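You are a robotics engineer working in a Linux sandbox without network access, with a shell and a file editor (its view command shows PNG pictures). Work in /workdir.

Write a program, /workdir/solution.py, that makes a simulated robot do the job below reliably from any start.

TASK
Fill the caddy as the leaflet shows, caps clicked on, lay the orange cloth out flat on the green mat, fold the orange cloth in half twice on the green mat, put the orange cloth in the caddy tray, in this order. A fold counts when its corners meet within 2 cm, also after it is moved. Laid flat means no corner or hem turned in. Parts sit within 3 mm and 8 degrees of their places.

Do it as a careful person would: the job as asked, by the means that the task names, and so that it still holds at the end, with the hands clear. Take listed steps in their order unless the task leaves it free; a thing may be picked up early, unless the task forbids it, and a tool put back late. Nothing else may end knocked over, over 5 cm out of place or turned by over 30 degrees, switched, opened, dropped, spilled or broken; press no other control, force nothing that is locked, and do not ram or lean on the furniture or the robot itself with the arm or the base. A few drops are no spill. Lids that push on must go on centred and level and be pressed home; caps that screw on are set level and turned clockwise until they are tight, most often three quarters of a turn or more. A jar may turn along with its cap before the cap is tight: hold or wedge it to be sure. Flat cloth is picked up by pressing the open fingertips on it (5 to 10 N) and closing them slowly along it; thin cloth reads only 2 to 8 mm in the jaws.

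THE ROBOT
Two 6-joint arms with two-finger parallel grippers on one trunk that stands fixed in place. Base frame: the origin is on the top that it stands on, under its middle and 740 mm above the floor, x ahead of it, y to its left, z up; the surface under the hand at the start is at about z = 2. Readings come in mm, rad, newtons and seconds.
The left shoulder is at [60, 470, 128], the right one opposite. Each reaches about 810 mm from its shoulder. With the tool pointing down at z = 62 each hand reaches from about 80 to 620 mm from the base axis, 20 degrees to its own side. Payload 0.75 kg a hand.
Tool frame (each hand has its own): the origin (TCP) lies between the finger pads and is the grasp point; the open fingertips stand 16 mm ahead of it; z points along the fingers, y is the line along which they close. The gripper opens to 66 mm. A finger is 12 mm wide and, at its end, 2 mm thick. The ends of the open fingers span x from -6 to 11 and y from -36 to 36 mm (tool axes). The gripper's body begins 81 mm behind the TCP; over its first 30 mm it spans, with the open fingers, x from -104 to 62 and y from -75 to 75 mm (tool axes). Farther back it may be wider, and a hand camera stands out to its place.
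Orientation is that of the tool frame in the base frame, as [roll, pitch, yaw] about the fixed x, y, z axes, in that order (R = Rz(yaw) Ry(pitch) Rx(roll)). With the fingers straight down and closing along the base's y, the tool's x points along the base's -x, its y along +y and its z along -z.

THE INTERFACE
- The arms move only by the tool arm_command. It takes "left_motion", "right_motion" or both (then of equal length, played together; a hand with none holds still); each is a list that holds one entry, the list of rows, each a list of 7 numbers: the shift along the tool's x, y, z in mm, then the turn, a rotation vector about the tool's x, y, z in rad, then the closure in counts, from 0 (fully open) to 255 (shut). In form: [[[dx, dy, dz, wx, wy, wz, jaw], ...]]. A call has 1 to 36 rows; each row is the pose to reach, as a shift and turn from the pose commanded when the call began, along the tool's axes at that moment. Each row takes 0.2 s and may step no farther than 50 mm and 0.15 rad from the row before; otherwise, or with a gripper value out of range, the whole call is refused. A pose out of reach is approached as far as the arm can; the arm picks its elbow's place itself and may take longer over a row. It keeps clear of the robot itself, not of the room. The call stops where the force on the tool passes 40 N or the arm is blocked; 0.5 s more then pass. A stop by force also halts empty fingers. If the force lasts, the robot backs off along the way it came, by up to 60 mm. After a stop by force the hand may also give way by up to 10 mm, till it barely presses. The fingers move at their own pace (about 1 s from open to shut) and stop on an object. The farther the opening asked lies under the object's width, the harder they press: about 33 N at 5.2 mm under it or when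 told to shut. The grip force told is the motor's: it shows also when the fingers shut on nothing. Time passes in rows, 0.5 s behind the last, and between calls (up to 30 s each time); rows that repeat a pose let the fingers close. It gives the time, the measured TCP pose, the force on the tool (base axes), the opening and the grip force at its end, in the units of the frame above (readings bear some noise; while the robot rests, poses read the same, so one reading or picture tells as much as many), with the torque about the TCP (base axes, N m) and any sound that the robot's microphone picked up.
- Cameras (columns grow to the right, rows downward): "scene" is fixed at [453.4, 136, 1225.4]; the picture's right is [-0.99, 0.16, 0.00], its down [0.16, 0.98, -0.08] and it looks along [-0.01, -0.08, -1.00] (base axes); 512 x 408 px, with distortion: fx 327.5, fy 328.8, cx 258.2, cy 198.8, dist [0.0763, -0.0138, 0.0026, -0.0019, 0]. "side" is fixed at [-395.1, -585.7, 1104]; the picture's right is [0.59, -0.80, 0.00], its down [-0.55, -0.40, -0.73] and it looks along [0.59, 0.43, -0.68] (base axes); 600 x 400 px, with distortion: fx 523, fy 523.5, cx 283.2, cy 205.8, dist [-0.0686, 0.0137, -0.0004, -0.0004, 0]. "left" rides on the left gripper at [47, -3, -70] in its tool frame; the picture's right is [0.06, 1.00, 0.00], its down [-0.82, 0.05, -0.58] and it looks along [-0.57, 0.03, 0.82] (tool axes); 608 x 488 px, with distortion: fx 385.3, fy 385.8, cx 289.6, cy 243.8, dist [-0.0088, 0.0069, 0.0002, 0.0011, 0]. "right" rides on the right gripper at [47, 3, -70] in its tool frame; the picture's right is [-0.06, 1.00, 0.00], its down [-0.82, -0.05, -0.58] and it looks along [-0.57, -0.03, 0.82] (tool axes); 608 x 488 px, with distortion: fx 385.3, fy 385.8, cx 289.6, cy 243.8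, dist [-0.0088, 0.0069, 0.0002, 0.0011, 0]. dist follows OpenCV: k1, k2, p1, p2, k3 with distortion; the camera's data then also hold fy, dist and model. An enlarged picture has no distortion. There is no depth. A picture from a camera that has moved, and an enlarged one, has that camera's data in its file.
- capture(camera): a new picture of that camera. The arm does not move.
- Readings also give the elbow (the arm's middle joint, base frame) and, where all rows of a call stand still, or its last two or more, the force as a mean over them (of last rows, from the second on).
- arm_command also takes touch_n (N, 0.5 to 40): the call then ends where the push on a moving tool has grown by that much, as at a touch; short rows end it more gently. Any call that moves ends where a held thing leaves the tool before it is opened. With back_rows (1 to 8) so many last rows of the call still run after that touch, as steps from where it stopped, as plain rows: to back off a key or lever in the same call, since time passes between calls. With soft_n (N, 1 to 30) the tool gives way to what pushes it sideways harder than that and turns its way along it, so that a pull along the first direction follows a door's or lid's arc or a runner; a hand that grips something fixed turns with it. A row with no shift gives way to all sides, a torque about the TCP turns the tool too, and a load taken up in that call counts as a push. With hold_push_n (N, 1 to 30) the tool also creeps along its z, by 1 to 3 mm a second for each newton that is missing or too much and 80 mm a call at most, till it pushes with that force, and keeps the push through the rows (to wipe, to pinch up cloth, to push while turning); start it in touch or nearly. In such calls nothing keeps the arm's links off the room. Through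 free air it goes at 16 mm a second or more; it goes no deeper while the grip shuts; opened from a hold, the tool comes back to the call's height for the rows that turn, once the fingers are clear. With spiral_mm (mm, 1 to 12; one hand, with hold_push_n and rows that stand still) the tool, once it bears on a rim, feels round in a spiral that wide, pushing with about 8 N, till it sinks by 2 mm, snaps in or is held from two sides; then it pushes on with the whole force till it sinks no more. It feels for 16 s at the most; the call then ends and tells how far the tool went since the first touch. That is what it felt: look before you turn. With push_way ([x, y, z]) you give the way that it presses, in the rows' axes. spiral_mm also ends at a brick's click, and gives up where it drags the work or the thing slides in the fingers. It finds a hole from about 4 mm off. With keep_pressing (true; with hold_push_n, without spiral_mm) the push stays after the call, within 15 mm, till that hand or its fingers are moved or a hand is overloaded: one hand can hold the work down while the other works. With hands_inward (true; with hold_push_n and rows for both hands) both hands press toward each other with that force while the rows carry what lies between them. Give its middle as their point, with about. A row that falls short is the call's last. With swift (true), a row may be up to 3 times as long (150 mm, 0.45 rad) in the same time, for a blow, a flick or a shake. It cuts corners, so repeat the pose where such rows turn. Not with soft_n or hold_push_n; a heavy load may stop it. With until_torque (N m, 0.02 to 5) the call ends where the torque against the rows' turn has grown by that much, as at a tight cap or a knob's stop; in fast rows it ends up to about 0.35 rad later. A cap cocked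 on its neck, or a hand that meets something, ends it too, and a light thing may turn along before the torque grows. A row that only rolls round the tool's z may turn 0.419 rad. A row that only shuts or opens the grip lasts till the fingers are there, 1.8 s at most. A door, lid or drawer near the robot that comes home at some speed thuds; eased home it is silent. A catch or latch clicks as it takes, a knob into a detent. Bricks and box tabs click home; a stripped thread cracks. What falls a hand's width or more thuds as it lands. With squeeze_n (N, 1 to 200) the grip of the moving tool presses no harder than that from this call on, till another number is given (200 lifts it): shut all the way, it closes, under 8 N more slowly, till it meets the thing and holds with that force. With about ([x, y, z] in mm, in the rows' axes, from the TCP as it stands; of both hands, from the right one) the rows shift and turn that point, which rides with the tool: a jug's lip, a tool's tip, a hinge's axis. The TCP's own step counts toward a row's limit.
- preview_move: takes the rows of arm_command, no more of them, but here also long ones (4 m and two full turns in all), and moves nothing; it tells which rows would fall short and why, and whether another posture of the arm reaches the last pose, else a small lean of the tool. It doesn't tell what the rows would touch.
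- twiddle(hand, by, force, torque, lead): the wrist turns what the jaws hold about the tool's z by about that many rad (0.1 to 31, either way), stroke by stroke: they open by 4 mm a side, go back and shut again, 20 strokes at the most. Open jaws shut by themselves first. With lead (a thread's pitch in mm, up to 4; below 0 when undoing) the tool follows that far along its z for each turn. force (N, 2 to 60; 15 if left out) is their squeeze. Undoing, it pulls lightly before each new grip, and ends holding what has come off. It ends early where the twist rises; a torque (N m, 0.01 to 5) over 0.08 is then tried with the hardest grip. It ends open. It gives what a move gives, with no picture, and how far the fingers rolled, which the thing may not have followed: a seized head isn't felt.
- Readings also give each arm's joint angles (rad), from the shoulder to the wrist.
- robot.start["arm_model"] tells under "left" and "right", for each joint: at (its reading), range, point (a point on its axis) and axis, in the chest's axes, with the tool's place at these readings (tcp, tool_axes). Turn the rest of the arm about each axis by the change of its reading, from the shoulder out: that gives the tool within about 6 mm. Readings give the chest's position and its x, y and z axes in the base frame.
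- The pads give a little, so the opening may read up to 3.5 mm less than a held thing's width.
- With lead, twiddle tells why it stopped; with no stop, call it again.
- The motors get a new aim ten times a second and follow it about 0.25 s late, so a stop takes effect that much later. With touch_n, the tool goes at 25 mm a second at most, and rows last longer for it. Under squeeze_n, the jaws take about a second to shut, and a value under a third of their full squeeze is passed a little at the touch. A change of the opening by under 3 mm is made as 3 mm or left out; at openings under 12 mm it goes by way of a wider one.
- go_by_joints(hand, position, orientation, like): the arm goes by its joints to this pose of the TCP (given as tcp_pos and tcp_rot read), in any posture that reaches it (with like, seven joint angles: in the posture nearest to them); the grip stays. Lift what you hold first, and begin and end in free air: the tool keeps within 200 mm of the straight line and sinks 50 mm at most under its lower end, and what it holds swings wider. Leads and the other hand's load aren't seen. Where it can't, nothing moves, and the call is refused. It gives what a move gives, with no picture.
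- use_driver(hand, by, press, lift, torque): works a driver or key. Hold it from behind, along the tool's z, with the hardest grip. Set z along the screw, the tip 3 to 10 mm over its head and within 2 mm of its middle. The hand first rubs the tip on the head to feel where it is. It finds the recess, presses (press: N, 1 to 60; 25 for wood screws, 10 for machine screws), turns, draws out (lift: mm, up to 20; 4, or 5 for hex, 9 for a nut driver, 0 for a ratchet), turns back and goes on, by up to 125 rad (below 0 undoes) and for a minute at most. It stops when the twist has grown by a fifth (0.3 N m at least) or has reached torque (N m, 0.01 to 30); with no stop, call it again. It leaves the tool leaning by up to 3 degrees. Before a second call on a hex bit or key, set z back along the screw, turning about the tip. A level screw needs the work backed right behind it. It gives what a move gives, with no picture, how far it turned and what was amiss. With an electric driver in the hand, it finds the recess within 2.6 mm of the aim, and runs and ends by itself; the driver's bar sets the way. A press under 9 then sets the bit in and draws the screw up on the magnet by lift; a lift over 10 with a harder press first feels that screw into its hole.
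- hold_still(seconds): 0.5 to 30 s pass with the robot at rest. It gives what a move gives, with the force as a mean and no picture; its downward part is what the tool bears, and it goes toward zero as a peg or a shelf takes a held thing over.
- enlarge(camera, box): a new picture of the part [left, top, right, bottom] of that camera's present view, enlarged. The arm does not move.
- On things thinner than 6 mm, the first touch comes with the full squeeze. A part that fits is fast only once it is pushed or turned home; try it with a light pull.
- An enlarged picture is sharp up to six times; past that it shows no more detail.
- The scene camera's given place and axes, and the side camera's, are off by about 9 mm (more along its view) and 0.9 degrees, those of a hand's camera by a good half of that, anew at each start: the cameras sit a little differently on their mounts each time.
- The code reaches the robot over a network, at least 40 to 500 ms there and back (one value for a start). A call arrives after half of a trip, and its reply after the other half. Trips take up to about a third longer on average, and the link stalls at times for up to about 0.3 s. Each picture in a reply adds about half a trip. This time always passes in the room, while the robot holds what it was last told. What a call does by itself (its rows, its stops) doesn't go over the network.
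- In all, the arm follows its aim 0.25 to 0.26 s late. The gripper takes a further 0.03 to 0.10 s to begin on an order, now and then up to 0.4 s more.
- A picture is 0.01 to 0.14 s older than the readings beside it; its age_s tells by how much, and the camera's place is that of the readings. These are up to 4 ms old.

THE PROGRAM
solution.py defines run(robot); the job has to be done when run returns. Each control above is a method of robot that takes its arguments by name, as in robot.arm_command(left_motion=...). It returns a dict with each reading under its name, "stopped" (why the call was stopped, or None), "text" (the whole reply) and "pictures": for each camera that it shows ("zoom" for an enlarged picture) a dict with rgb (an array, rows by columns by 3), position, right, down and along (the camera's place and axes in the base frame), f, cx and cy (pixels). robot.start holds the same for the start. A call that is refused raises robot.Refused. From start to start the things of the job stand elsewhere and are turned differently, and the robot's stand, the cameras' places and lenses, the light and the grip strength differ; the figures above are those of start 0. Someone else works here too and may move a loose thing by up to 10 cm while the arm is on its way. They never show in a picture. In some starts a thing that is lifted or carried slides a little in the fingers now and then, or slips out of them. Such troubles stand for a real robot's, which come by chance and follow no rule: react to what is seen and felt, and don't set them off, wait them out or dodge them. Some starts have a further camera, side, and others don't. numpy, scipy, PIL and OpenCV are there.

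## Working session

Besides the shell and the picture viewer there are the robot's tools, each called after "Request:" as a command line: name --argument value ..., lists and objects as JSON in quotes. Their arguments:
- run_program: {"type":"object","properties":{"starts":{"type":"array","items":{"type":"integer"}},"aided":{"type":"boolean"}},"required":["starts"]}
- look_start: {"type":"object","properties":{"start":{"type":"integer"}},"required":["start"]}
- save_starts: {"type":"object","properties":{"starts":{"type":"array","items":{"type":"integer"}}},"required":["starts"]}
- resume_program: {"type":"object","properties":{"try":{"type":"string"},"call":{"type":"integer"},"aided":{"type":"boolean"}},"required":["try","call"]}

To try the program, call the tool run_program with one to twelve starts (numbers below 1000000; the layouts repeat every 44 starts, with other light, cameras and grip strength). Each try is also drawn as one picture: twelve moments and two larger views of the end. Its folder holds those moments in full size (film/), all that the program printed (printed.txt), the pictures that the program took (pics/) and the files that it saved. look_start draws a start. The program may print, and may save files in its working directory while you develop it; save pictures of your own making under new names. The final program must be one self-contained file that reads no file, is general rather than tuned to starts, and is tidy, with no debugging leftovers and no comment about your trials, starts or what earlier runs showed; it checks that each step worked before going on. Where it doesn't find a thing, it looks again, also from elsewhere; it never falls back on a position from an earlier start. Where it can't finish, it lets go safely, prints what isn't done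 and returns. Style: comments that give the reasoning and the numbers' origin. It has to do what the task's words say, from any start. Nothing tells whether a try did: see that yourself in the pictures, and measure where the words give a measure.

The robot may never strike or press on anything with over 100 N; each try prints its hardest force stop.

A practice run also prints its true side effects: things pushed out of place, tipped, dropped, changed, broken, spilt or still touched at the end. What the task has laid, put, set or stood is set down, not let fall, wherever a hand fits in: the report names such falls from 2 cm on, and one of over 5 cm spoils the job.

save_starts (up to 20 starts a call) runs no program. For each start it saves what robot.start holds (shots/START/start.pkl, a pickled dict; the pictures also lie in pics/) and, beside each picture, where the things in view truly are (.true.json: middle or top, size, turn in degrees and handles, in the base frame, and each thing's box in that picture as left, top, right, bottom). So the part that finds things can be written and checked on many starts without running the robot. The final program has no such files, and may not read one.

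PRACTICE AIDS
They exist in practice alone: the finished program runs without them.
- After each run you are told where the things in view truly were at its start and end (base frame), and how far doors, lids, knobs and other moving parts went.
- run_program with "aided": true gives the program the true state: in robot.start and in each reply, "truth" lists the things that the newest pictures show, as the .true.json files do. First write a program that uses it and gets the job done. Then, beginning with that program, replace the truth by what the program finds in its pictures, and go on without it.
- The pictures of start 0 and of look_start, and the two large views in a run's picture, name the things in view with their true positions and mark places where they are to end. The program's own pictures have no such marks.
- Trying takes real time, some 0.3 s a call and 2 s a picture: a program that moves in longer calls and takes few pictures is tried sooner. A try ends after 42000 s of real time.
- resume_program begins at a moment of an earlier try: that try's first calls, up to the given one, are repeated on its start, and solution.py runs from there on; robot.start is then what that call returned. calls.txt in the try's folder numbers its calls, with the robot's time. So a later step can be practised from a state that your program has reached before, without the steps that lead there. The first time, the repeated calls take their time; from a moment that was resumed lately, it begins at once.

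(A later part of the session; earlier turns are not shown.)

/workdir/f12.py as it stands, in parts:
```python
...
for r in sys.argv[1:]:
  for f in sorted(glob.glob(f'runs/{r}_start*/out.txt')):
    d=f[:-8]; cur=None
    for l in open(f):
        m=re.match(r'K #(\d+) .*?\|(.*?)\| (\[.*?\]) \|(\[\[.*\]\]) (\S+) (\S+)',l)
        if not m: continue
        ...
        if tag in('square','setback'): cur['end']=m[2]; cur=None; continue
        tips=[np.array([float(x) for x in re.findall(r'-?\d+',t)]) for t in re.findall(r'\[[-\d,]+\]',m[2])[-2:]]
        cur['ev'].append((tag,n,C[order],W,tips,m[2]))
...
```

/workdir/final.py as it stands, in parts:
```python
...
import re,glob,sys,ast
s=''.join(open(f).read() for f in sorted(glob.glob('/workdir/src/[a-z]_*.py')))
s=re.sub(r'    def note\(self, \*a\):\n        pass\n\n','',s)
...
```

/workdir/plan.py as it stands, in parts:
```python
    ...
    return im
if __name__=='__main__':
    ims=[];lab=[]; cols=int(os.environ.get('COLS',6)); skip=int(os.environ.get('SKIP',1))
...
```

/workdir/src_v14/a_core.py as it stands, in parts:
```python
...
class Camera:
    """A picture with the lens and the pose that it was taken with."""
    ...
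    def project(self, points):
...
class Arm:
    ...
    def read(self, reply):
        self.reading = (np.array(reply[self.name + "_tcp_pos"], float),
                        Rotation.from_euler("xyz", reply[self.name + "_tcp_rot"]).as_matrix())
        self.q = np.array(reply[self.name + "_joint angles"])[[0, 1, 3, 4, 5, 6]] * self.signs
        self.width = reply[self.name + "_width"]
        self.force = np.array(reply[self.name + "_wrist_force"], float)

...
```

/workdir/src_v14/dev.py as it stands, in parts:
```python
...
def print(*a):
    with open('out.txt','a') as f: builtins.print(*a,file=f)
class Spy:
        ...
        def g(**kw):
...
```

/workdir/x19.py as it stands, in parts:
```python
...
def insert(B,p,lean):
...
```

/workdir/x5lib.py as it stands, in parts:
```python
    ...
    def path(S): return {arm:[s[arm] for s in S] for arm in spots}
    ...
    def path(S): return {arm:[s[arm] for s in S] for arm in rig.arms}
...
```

```bash
cd /workdir && cat > f20.py <<'E'
# f20.py RUNS : near corners (upper = L3, lower = L4) through fold 2, relative to the lower one's place before
import sys,glob,re,numpy as np
for r in sys.argv[1:]:
  for f in sorted(glob.glob(f'runs/{r}_start*/out.txt')):
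    order=None;row=None
    for l in open(f):
        m=re.match(r'K #(\d+) .*?\|(.*?)\| (\[.*?\]) \|(\[\[.*\]\]) (\S+) (\S+)',l)
        if not m: continue
        C=np.array(eval(m[4]),float); tag=m[2].split()[0]
        if tag=='flat': order=[np.argmax(C@w) for w in([1,1,0],[1,-1,0],[-1,-1,0],[-1,1,0])]
        if order is None: continue
        K=C[order]; g=lambda v:'%d,%d,%d'%tuple(v)
        if tag=='lifted': o=K[3]*[1,1,0]; row=[f[5:-8].replace('_start',':')+' #'+m[1]]
        if row is not None and tag in('lifted','before','slid','clamped'):
            tip=np.array(eval(re.sub(',+',',',re.findall(r'\[[-\d,]+\]',m[2])[-1]).replace('[,','[')))
            row.append(tag[0]+' U'+g(K[2]-o)+' L'+g(K[3]-o)+(' w%.1f'%eval(m[3])[1] if tag=='clamped' else ''))
        if row is not None and tag in('over','open','stroke','off'):
            row.append(tag[:2]+' '+g(K[3]-K[2])+'/%d'%K[3,2])
            if tag=='off': print(' | '.join(row)); row=None
E
python3 f20.py 062 063 064 065 | cut -c1-260 | head -50; diff src_v12/g_fold.py src/g_fold.py | head -120
```

```text
062:44 #206 | l U6,-2,7 L0,0,5 | b U6,-1,7 L0,1,4 | s U7,-3,12 L2,-2,10 | s U10,-6,17 L4,-5,17 | c U15,-11,34 L4,-8,31 w1.6 | b U4,0,7 L-2,3,6 | s U7,-4,13 L1,0,14 | s U10,-8,21 L5,-7,23 | c U12,-12,35 L4,-9,37 w1.6 | b U3,3,6 L-4,6,4 | s U16,4,4 L2,17,3 | s U
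062:44 #477 | l U1,-4,4 L0,0,5 | b U1,-2,3 L0,2,4 | s U4,-2,3 L8,10,9 | s U16,-10,5 L17,2,4 | c U9,-15,20 L19,4,4 w1.8 | ov -28,17,-23/22 | op -47,5,2/21 | of -11,0,-3/4
062:45 #164 | l U0,-2,4 L0,0,3 | b U0,1,4 L0,2,3 | s U1,-2,7 L1,9,3 | s U5,-9,20 L7,-6,12 | c U9,-12,37 L4,-2,31 w1.7 | b U-1,-1,9 L-2,6,3 | s U1,-4,9 L0,6,8 | s U5,-5,31 L2,-3,25 | c U6,-5,41 L2,-2,35 w1.7 | b U-2,3,7 L-4,8,4 | s U0,-5,15 L3,5,17 | s U6,-10,2
062:45 #498 | l U-1,2,4 L0,0,3 | b U0,4,4 L0,2,3 | s U0,6,4 L1,5,3 | s U6,-7,16 L6,-8,12 | c U5,-12,32 L6,-9,28 w1.7 | b U-3,5,4 L-2,5,3 | s U2,10,3 L3,11,3 | s U6,-10,20 L11,-8,18 | c U8,-16,34 L9,-9,33 w1.7 | b U-2,5,3 L-2,8,3 | s U10,5,3 L7,18,5 | s U16,-13
062:48 #217 | l U6,2,4 L0,0,3 | b U7,4,4 L0,3,3 | s U8,3,4 L1,4,3 | s U9,-3,16 L3,-4,18 | c U8,-8,32 L3,-7,31 w1.6 | b U3,-1,10 L-2,1,3 | s U3,-2,12 L-1,0,6 | s U6,-6,23 L4,-8,23 | c U6,-9,37 L3,-11,36 w1.6 | b U2,3,6 L-4,3,3 | s U8,-1,8 L-1,2,6 | s U5,-3,32 L
062:53 #174 | l U1,2,4 L0,0,3 | b U1,4,4 L0,3,3 | s U3,4,3 L2,10,3 | s U5,-1,23 L6,1,20 | c U5,0,37 L5,2,33 w2.0 | ov -5,-1,0/40 | op -8,-4,13/16 | of -8,-5,6/9
062:56 #168 | l U1,-2,3 L0,0,3 | b U1,1,3 L1,3,3 | s U1,0,4 L1,5,4 | s U3,-9,21 L5,-6,20 | c U9,-10,37 L9,-4,35 w2.0 | ov -2,-3,-1/45 | op 0,-2,4/31 | of 2,-3,0/3
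062:58 #203 | l U2,-1,4 L0,0,3 | b U3,0,4 L0,1,3 | s U6,0,3 L4,6,3 | s U14,-5,12 L18,4,3 | c U13,3,38 L15,21,3 w2.7 | ov -29,19,-32/9 | op -47,-2,-10/18 | of -6,-10,8/11
062:58 #437 | l U-24,18,4 L0,0,3 | b U-19,27,3 L1,3,3 | s U15,35,2 L23,8,3 | s U30,19,6 L33,-7,10 | c U25,15,21 L33,-7,8 w2.4 | ov -8,-17,-9/7 | op -3,-22,-12/6 | of -63,-15,-5/8
062:63 #177 | l U7,0,9 L0,0,3 | b U8,5,7 L1,4,3 | s U9,8,4 L2,9,3 | s U16,-3,14 L6,-4,19 | c U18,-5,34 L4,-3,33 w1.9 | ov -9,1,15/44 | op 2,-2,10/13 | of 2,-2,6/9
062:71 #180 | l U6,0,13 L0,0,3 | b U6,2,12 L0,2,3 | s U7,0,13 L1,4,3 | s U14,-1,25 L8,-2,20 | c U15,4,38 L11,0,33 w2.0 | ov -6,-3,2/44 | op -16,-13,2/29 | of -6,-7,6/9
062:77 #189 | l U7,-10,3 L0,0,3 | b U7,-9,3 L1,2,3 | s U11,-13,3 L8,5,3 | s U17,-23,30 L12,-6,22 | c U17,-23,36 L7,-4,36 w1.9 | ov -6,4,1/49 | op -4,7,10/13 | of -4,7,10/13
062:79 #179 | l U6,2,4 L0,0,3 | b U6,4,4 L1,3,3 | s U7,3,5 L1,2,3 | s U9,-2,17 L4,-5,18 | c U12,-6,34 L4,-5,32 w1.8 | ov -8,0,5/46 | op 1,-3,13/16 | of 0,-5,5/8
062:85 #179 | l U3,-1,5 L0,0,4 | b U3,2,4 L1,4,4 | s U5,1,7 L3,3,9 | s U8,-7,19 L6,-6,20 | c U9,-9,35 L7,-6,36 w2.0 | ov -1,-4,1/46 | op -2,-2,2/23 | of -1,-3,0/3
063:43 #626 | l U0,0,4 L0,0,3 | b U1,2,4 L0,1,3 | s U8,4,3 L2,9,3 | s U5,-8,19 L7,-7,17 | c U7,-13,34 L7,-9,30 w1.7 | b U-2,2,5 L-3,2,4 | s U1,-2,9 L-2,6,6 | s U6,-7,30 L8,-7,27 | c U8,-5,46 L7,-4,43 w1.7 | ov -2,-8,-1/58 | op 0,-11,-8/43 | st -4,-6,0/3 | of -
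063:49 #459 | l U1,-2,4 L0,0,3 | b U2,0,3 L0,2,3 | s U3,-2,4 L2,4,3 | s U6,-10,19 L7,-6,18 | c U14,-13,40 L11,-6,35 w1.7 | b U3,0,3 L1,5,3 | s U12,1,3 L9,11,4 | s U9,-10,24 L15,-5,21 | c U10,-13,37 L11,0,36 w1.7 | ov -1,-5,-5/45 | op -2,-6,-8/30 | st -11,-7,3/
063:50 #418 | l U6,1,4 L0,0,3 | b U6,3,4 L0,2,3 | s U6,2,5 L1,1,3 | s U9,-5,19 L5,-7,20 | c U9,-6,31 L5,-7,32 w1.9 | ov -1,-3,5/49 | op 1,-1,2/27 | st -1,-3,2/15 | of -1,-3,2/17
063:51 #550 | l U-2,29,15 L0,0,9 | b U-2,30,15 L-1,1,10 | s U0,26,21 L0,0,12 | s U-1,27,28 L3,1,24 | c U-3,29,37 L0,1,30 w2.0 | ov -3,-27,-4/39 | op 4,-25,-13/25 | st -10,-25,4/7 | of -10,-25,4/7
063:52 #512 | l U0,-3,6 L0,0,5 | b U0,-1,6 L1,2,5 | s U2,-4,8 L3,5,8 | s U5,-11,18 L6,-7,16 | c U12,-16,36 L11,-10,32 w1.7 | b U1,-2,4 L-1,3,5 | s U3,-6,10 L4,3,13 | s U9,-12,28 L7,-6,25 | c U11,-14,43 L9,-9,39 w1.7 | ov -2,-7,1/58 | op -2,-4,8/47 | st -1,-7,0
063:52 #736 | l U-3,4,10 L0,0,7 | b U-3,5,10 L0,1,7 | s U-2,3,11 L0,0,8 | s U1,0,21 L4,-4,18 | c U4,-3,40 L5,-6,34 w2.0 | ov -2,-5,-3/45 | op -2,-1,1/26 | st -7,-2,9/12 | of -7,-2,9/12
063:55 #539 | l U5,3,4 L0,0,3 | b U5,6,5 L1,3,3 | s U7,6,5 L1,4,3 | s U11,-1,20 L8,-5,19 | c U10,-4,33 L5,0,34 w1.9 | ov -9,3,10/42 | op -1,-3,1/23 | st -1,-2,5/8 | of -1,-2,5/8
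063:57 #478 | l U3,-2,3 L0,0,3 | b U4,-2,3 L0,1,3 | s U5,-2,3 L1,2,4 | s U9,-6,9 L8,-4,13 | c U13,-13,27 L12,-9,29 w1.7 | b U6,-1,3 L2,5,3 | s U7,-1,3 L9,16,3 | s U13,-11,14 L15,-5,17 | c U18,-18,32 L16,-5,36 w1.7 | ov 2,10,-2/51 | op 2,11,-2/25 | st -2,8,-1/1
063:59 #428 | l U6,3,6 L0,0,3 | b U6,4,6 L0,2,3 | s U6,4,9 L0,4,5 | s U9,0,21 L5,-2,22 | c U11,-2,35 L3,1,34 w1.8 | ov -2,0,5/44 | op -1,-8,2/31 | st -1,-7,3/6 | of -1,-7,3/6
063:60 #438 | l U-3,6,4 L0,0,3 | b U-3,7,4 L0,2,3 | s U2,9,3 L4,7,3 | s U13,-4,12 L21,-2,3 | c U10,-13,34 L19,0,12 w8.4 | ov -20,-3,-24/26 | op -20,-7,16/19 | st -20,-7,16/19 | of -20,-7,16/19
063:61 #475 | l U-6,0,4 L0,0,3 | b U-5,1,3 L0,2,3 | s U-2,0,3 L2,7,3 | s U2,-8,15 L11,3,5 | c U2,-9,22 L0,7,3 w1.6 | b U-4,-1,4 L1,9,3 | s U-3,-3,8 L7,16,3 | s U4,-13,20 L23,7,3 | c U1,-17,33 L30,21,3 w2.2 | ov -16,15,-47/13 | op -48,24,-12/19 | st -18,4,15/18
063:61 #670 | l U3,1,4 L0,0,3 | b U3,2,4 L0,1,3 | s U7,4,3 L5,11,3 | s U18,-8,9 L16,6,4 | c U21,5,3 L38,7,3 w3.2 | ov 0,5,-5/18 | op -7,2,-2/20 | st 0,-3,0/3 | of 1,-3,4/7
063:77 #569 | l U1,-2,3 L0,0,3 | b U2,1,3 L1,3,3 | s U3,1,3 L1,5,3 | s U5,-7,22 L6,-3,21 | c U6,-9,34 L5,-3,32 w1.9 | ov -1,5,2/46 | op 0,3,4/7 | st 0,3,5/8 | of 0,3,5/8
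064:49 #245 | l U2,-1,3 L0,0,3 | b U2,2,3 L0,3,3 | s U7,2,3 L4,10,3 | s U4,-8,25 L3,-7,24 | c U8,-9,35 L5,-7,30 w1.7 | ov -7,-5,-1/43 | op -3,-7,1/29 | st -6,-6,8/11 | of -6,-6,8/11
064:59 #191 | l U2,0,4 L0,0,3 | b U2,3,4 L0,2,3 | s U8,9,4 L4,8,3 | s U7,-5,8 L4,-1,7 | c U4,-4,12 L5,-1,13 w1.9 | ov -1,-1,-7/27 | op -13,-5,0/3 | st -13,-5,0/3 | of -13,-5,0/3
064:60 #206 | l U6,1,5 L0,0,3 | b U6,3,5 L0,2,3 | s U9,5,4 L2,7,3 | s U9,-4,15 L2,-4,16 | c U14,-7,26 L9,-6,26 w2.5 | b U6,5,5 L0,7,3 | s U8,8,5 L0,9,3 | s U8,-1,25 L4,-2,26 | c U11,0,35 L6,0,36 w1.9 | ov -6,1,6/41 | op -3,-3,2/9 | st -4,-3,2/9 | of -4,-3,2/9
064:65 #148 | l U3,-4,3 L0,0,3 | b U3,-4,3 L0,0,3 | s U11,5,3 L9,8,3 | s U13,-16,3 L19,-14,3 | c U29,-26,29 L25,-23,23 w2.1 | ov -2,2,-3/26 | op -5,-4,0/3 | st -5,-4,0/3 | of -5,-4,0/3
064:68 #284 | l U-3,1,5 L0,0,3 | b U-2,8,4 L1,6,3 | s U4,16,4 L5,16,3 | s U2,-6,25 L10,-6,16 | c U14,-11,38 L9,-2,30 w2.0 | ov -16,8,3/30 | op -20,-6,13/16 | st -19,-7,13/16 | of -19,-7,13/16
065:69 #384 | l U5,-1,4 L0,0,3 | b U6,1,4 L1,3,3 | s U9,1,4 L4,7,3 | s U10,-8,17 L17,7,3 | c U8,-15,31 L21,0,9 w1.8 | ov -19,7,-25/23 | op -33,10,22/32 | st -1,1,6/9 | of -5,3,19/22
065:72 #280 | l U3,-2,4 L0,0,3 | b U3,-1,4 L1,1,3 | s U10,9,3 L11,16,4 | s U19,-16,13 L19,-11,13 | c U7,-16,32 L23,4,13 w2.2 | ov -13,3,-28/22 | op -39,8,0/33 | st -9,-4,5/8 | of -9,-4,5/8
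065:78 #248 | l U4,0,5 L0,0,3 | b U4,1,4 L0,2,3 | s U10,4,3 L8,15,3 | s U12,-9,21 L12,-9,20 | c U14,-16,33 L10,-11,32 w1.9 | ov -5,-7,-1/45 | op -1,-4,1/27 | st -3,-4,4/7 | of -3,-4,4/7
065:80 #266 | l U-3,-4,3 L0,0,3 | b U-2,-2,3 L0,2,3 | s U3,-4,3 L4,8,3 | s U5,-15,22 L24,1,4 | c U6,-20,36 L29,-1,15 w1.9 | ov -14,-3,-33/23 | op -29,1,-6/33 | st -9,-3,8/13 | of -15,-3,14/22
065:83 #287 | l U3,-3,4 L0,0,3 | b U3,-2,4 L0,2,3 | s U7,-1,5 L7,8,3 | s U16,-13,14 L27,6,3 | c U14,-16,30 L33,6,9 w1.9 | ov -11,2,-37/15 | op -30,6,3/31 | st -3,-4,5/10 | of -9,-3,18/22
065:86 #311 | l U-1,2,5 L0,0,5 | b U0,3,6 L0,2,5 | s U8,3,4 L2,7,6 | s U17,-11,11 L12,-9,15 | c U11,-17,34 L7,-14,31 w1.6 | ov -6,-8,-3/48 | op -8,-7,-6/22 | st -8,-7,0/3 | of -8,-7,0/3
065:90 #279 | l U2,-5,3 L0,0,3 | b U2,-3,3 L1,2,3 | s U7,-1,3 L10,13,5 | s U22,-16,7 L24,-11,3 | c U17,-9,18 L20,-8,16 w2.0 | ov -2,4,-3/30 | op -1,-4,1/25 | st 1,0,0/3 | of 0,-3,4/8
065:92 #419 | l U2,-8,3 L0,0,3 | b U3,-6,3 L1,2,3 | s U11,-5,3 L10,13,3 | s U18,-18,15 L20,-13,16 | c U15,-25,32 L14,-13,34 w1.9 | ov -1,-8,-5/44 | op -3,0,0/33 | st -6,0,9/13 | of -6,0,9/13
065:94 #243 | l U0,-4,6 L0,0,6 | b U0,-2,6 L0,2,6 | s U17,-10,3 L4,10,3 | s U12,-16,20 L21,-2,7 | c U10,-21,31 L21,7,15 w1.8 | ov -11,13,-29/18 | op -18,6,10/30 | st -3,4,7/10 | of -7,6,15/18
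13c13
< TWO_LAYERS = 1.75  # clamped by their faces, a single layer reads less than this; two mostly read more
---
> SMOOTH_LAYERS = 2.25  # two layers that are clamped smoothly by their faces read less than this
100c100
<                  ((reach, 158, 0.4), (reach - 18, 133, 0.45), (reach - 62, 110, 0.5), (reach - 165, 30, 0.6), (0, 15, 0.6))]
---
>                  ((reach, 158, 0.4), (reach - 10, 134, 0.42), (reach - 80, 114, 0.5), (reach - 172, 34, 0.6), (0, 15, 0.6))]
127a128,129
>         # There the hem is 45 mm high, midway between the lower finger's shank and the upper one's tip.
>         entry = 0.62 * (tip_of(rig.left) - corner) @ inward
129,130c131,132
<         for depth in (28, 38):
<             rig.move({right: [finger(-25, 10, 25), finger(-8, 58, 9)]}, speed=110)
---
>         for _ in range(2):
>             rig.move({right: [finger(-25, 10, 25), finger(-8, entry, 9)]}, speed=110)
133,134c135,136
<             # The finger goes in where the edge is high, well past the lower layer's hem, and then makes for the corners.
<             for pose in (finger(depth, 58, 7), finger(depth, 30, 7)):
---
>             # The lower layer sags inward; the finger has to be well past its hem before it makes for the corners.
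>             for pose in (finger(38, entry, 7), finger(37, 30, 7)):
138c140
<             place = at_height(corner + depth * along + 28 * inward, 21)
---
>             place = at_height(corner + 36 * along + 28 * inward, 21)
141c143
<             if right.width > TWO_LAYERS or (depth == 38 and holds(right)):
---
>             if HELD < right.width < SMOOTH_LAYERS:
143c145
<             self.shift_and_grip({right: (finger(depth, 30, 14), 0)})
---
>             self.shift_and_grip({right: (finger(36, 30, 14), 0)})
145c147
<         raise Setback("the fingers missed the corners")
---
>         raise Setback("the fingers did not get both corners smoothly")
161,164c163,167
<         held = tip_of(right) - near_corner
<         # Turning over draws the lower half 7 mm nearer, and carrying later draws the upper one back by 10 mm.
<         fold_end = at_height(far_fold - 13 * along - 17 * inward, 20)
<         corner_end = at_height(far_corner - (held @ along + 2) * along + (held @ inward - 2) * inward, 15)
---
>         overhang, span = (tip_of(right) - near_corner) @ along, length(tip_of(left) - tip_of(right))
>         # The hem is taut between the hands, so the rest of its length hangs out beyond the right one.
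>         # The upper half is left some 7 mm long, since carrying draws it back by as much.
>         corner_end = at_height(far_corner - (overhang + 4) * along + np.clip(113 - span, 20, 42) * inward, 15)
>         fold_end = at_height(far_fold - 15 * along - 17 * inward, 20)
168,171c171,176
<             paths[left].append(self.eased(left, fold_start + share * (fold_end - fold_start) + rise * (62 * Z + 12 * inward),
<                                           fold_axes @ turn(-Z * np.pi * turned)))
<             axes = turn(inward * FLAT_LEAN * min(1, 1.3 * share)) @ flat
<             paths[right].append(self.eased(right, corner_start + share * (corner_end - corner_start) + rise * 82 * Z, axes))
---
>             corner = corner_start + share * (corner_end - corner_start) + rise * 82 * Z
>             hem = fold_start + share * (fold_end - fold_start) + rise * (62 * Z + 12 * inward) - corner
>             # Hands that pulled against each other would spring apart on letting go, and drag the layers along.
>             hem *= min(1, (span + 3) / length(hem))
>             paths[left].append(self.eased(left, corner + hem, fold_axes @ turn(-Z * np.pi * turned)))
>             paths[right].append(self.eased(right, corner, turn(inward * FLAT_LEAN * min(1, 1.3 * share)) @ flat))
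178,179c183
<         # It has to stay clear of the lying layers, which it would drag along; and when the taut hem
<         # is let go, the soft arm springs down and outward by some 6 mm.
---
>         # It has to stay clear of the lying layers, which it would drag along.
181c185
<         corner_end += 5 * Z + 4 * inward
---
>         corner_end += 4 * Z + 2 * inward
186c190
<                   right: [lower_finger_at(corner_end + (held @ along) * along - 16 * inward, stroking, 36)]}, speed=60, free=False)
---
>                   right: [lower_finger_at(corner_end + overhang * along - 16 * inward, stroking, 36)]}, speed=60, free=False)
198a203,204
>         # Should it have to be laid out again, only a corner on its open side is of use.
>         self.closed = list(outline.corners(X)[[0, 3] if measured[0] > 200 else [0, 2, 3]])
200,201d205
<             # It will have to be laid out again, and for that only a corner on its open side is of use.
<             self.tried = list(outline.corners(X)[[0, 3] if measured[0] > 200 else [0, 2, 3]])
207c211
<         outline = self.fold_first(outline)
---
>         once = self.fold_first(outline)
209,214c213,225
<         # leave about 6 % of the rectangle bare.
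<         self.check_folded(outline, (CLOTH_SIDE + 5, CLOTH_SIDE / 2 + 7), 7, 0.93)
<         self.fold_second(outline)
<         outline = self.find(self.middle + CLOTH_SIDE / 4 * self.along)
<         self.check_folded(outline, CLOTH_SIDE / 2, 14, 0.938)
<         return outline
---
>         # leave about 7 % of the rectangle bare.
>         self.check_folded(once, (CLOTH_SIDE + 5, CLOTH_SIDE / 2 + 7), 7, 0.93)
>         self.fold_second(once)
>         twice = self.find(self.middle + CLOTH_SIDE / 4 * self.along)
>         self.check_folded(twice, CLOTH_SIDE / 2, 14, 0.9)
>         # No picture shows corners that lie under others, but it is known where they lay before.  Of the
>         # 2 cm allowed, 6 mm are left for the first fold, and for how far the second drew them along.
>         along, inward, _ = once.box(X)[0].T
>         beyond = twice.squared(along, -inward) - once.squared(along, -inward)
>         self.note("beyond %s" % beyond[:2].round())
>         if length(beyond) > 14.5:
>             raise Setback("the corners of the second fold do not meet")
>         return twice
262c273,276
<         self.check_folded(outline, CLOTH_SIDE / 2 + 4, 16, 0.928)
---
>         self.check_folded(outline, CLOTH_SIDE / 2 + 4, 14, 0.925)
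>         # The two loops add 6 mm to the sides, and a half that has slid by 2 cm adds at least as much again.
>         if outline.box(X)[1].sum() > CLOTH_SIDE + 12.5:
>             raise Setback("the layers of the cloth have slid on each other")
```

```bash
cd /workdir && cat pc.py pz.py | head -60; grep -h "|off\||lifted\||box" runs/06[45]_start*/out.txt | cut -c1-60 | head -5; for f in runs/06[2345]_start*/out.txt; do echo -n "$f " ; grep -m1 "|lifted" $f | cut -c1-26; echo; done | grep K | sort -t= -k3 -n | head -8
```

```text
# pc.py COLS W run:start:call,call... : the program's own pictures by log index -> v/a.png
import sys,glob,pickle,cv2,numpy as np
cols,W=int(sys.argv[1]),int(sys.argv[2]); ims=[]
for a in sys.argv[3:]:
    r,s,cs=a.split(':'); d=f'runs/{r}_start{s}'; log=pickle.load(open(d+'/log.pkl','rb'))
    caps=[i+1 for i,l in enumerate(log) if l['call'] in('capture','enlarge')]
    fs=[f for f in sorted(glob.glob(d+'/pics/*.png'),key=lambda f:int(f.split('/')[-1].split('_')[0])) if not f.split('/')[-1].startswith('000')]
    for c in cs.split(','):
        k=max(i for i,n in enumerate(caps) if n<=int(c)); im=cv2.imread(fs[k]); im=cv2.resize(im,(W,int(W*.8)),interpolation=cv2.INTER_AREA)
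        cv2.putText(im,f'{s}:{caps[k]}',(4,16),0,.5,(255,255,255),1); ims.append(im)
while len(ims)%cols: ims.append(ims[0]*0)
cv2.imwrite('v/a.png',np.vstack([np.hstack(ims[i:i+cols]) for i in range(0,len(ims),cols)]))
# pz.py COLS run:start:call,... : crops of the orange area from the program's pictures
import sys,glob,pickle,cv2,numpy as np
cols=int(sys.argv[1]); ims=[]
for a in sys.argv[2:]:
    r,s,cs=a.split(':'); d=f'runs/{r}_start{s}'; log=pickle.load(open(d+'/log.pkl','rb'))
    caps=[i+1 for i,l in enumerate(log) if l['call'] in('capture','enlarge')]
    fs=[f for f in sorted(glob.glob(d+'/pics/*.png'),key=lambda f:int(f.split('/')[-1].split('_')[0])) if not f.split('/')[-1].startswith('000')]
    for c in cs.split(','):
        k=max(i for i,n in enumerate(caps) if n<=int(c)); im=cv2.imread(fs[k]); f=im.astype(float)
        m=((f[...,2]>1.3*f[...,1])&(f[...,1]>1.3*f[...,0])&(f[...,2]>70)).astype(np.uint8); n,l,st,_=cv2.connectedComponentsWithStats(m); x,y,w,h,_=st[1+np.argmax(st[1:,4])]
        S=max(w,h)+16; cr=cv2.getRectSubPix(im,(int(S),int(S)),(x+w/2,y+h/2)); cr=cv2.resize(cr,(400,400),interpolation=cv2.INTER_CUBIC)
        cv2.putText(cr,f'{s}:{caps[k]}',(4,16),0,.5,(255,255,255),1); ims.append(cr)
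while len(ims)%cols: ims.append(ims[0]*0)
cv2.imwrite('v/a.png',np.vstack([np.hstack(ims[i:i+cols]) for i in range(0,len(ims),cols)]))
K #243 t=372 w=2387 |box [281. 145.] fill 0.958 hidden 36 | 
K #245 t=374 w=2406 |lifted [[486.0, -19.0], [489.0, -158.0]
K #276 t=408 w=2702 |off [470,,,1,,94] [,495,-152,,112] | [2
K #281 t=413 w=2717 |box [140. 142.] fill 0.948 hidden 0 | [
K #301 t=445 w=2929 |off [288,340,146] [,295,-398,,264] | [3
runs/062_start45/out.txt K #164 t=240 w=1507 |lifte
runs/062_start63/out.txt K #177 t=268 w=1604 |lifte
runs/062_start79/out.txt K #179 t=284 w=1678 |lifte
runs/062_start71/out.txt K #180 t=296 w=1710 |lifte
runs/062_start85/out.txt K #179 t=282 w=1764 |lifte
runs/062_start53/out.txt K #174 t=282 w=1783 |lifte
runs/062_start56/out.txt K #168 t=309 w=1793 |lifte
runs/062_start58/out.txt K #203 t=303 w=1813 |lifte
```

```bash
cd /workdir && A=""; for s in 69 72 78 80 83 86 90 92 94; do c=$(grep -m1 "|off" runs/065_start$s/out.txt | sed 's/K #\([0-9]*\).*/\1/'); A="$A 065:$s:$c"; done; python3 pc.py 3 520 $A
```

```text
(no output)
```

View /workdir/v/a.png

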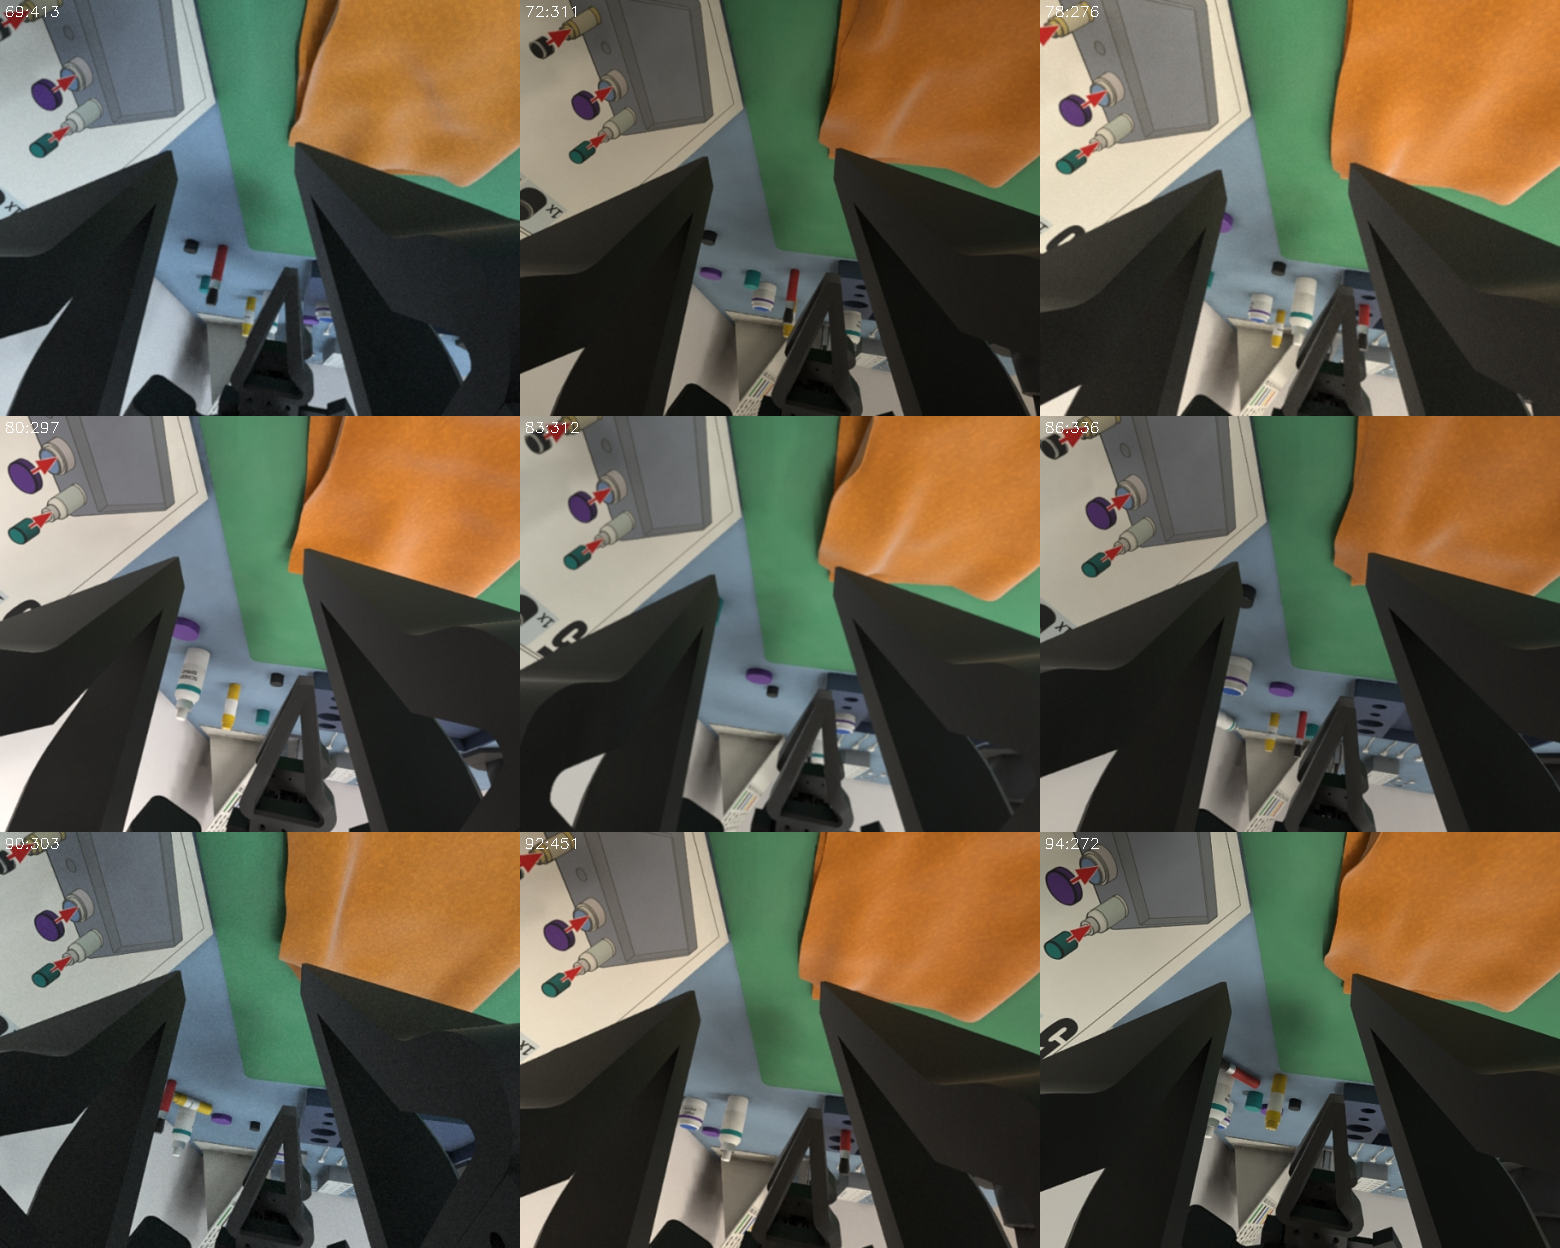

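```bash
cd /workdir && cat > f21.py <<'E'
# f21.py run:start[:k] ... : plan views of the open corner in the tray from each camera, with true corners
import sys,glob,pickle,re,cv2,numpy as np
sys.path.insert(0,'/workdir')
src=''.join(open(f).read() for f in sorted(glob.glob('/workdir/src/[a-z]_*.py'))); exec(src)
def load(f):
    d=pickle.load(open(f,'rb')); cams=[]
    for c in d['cams']:
        k=Camera.__new__(Camera); k.__dict__.update(c); k.smooth=cv2.GaussianBlur(k.rgb.astype(np.float32),(0,0),.7); cams.append(k)
    return d,cams
if __name__=='__main__':
  rows=[]
  for a in sys.argv[1:]:
    r,s=a.split(':'); fs=[f for f in sorted(glob.glob(f'runs/{r}_start{s}/o*.pkl'))]
    d,cams=load(fs[-1]); C=d['C']; m=C.mean(0); ims=[]
    for cam in cams[:2]:
        u=cam.project(m); cr=cv2.getRectSubPix(cam.rgb[...,::-1].copy(),(90,90),tuple(u)); cr=cv2.resize(cr,(360,360),interpolation=cv2.INTER_CUBIC)
        for k,p in enumerate(C): cv2.circle(cr,tuple(((cam.project(p)-u+44.5)*4+1.5).astype(int).tolist()),2,(255,0,0),-1)
        cv2.putText(cr,f'{a} {np.round(cam.position-m)}',(4,16),0,.45,(255,255,255),1); ims.append(cr)
    rows.append(np.hstack(ims))
  while len(rows)%2: rows.append(rows[0]*0)
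  cv2.imwrite('v/a.png',np.vstack([np.hstack(rows[i:i+2]) for i in range(0,len(rows),2)]))
E
python3 f21.py 065:80 065:83 065:92 065:94 065:72 065:78 065:86 063:57
```

```text
(no output)
```

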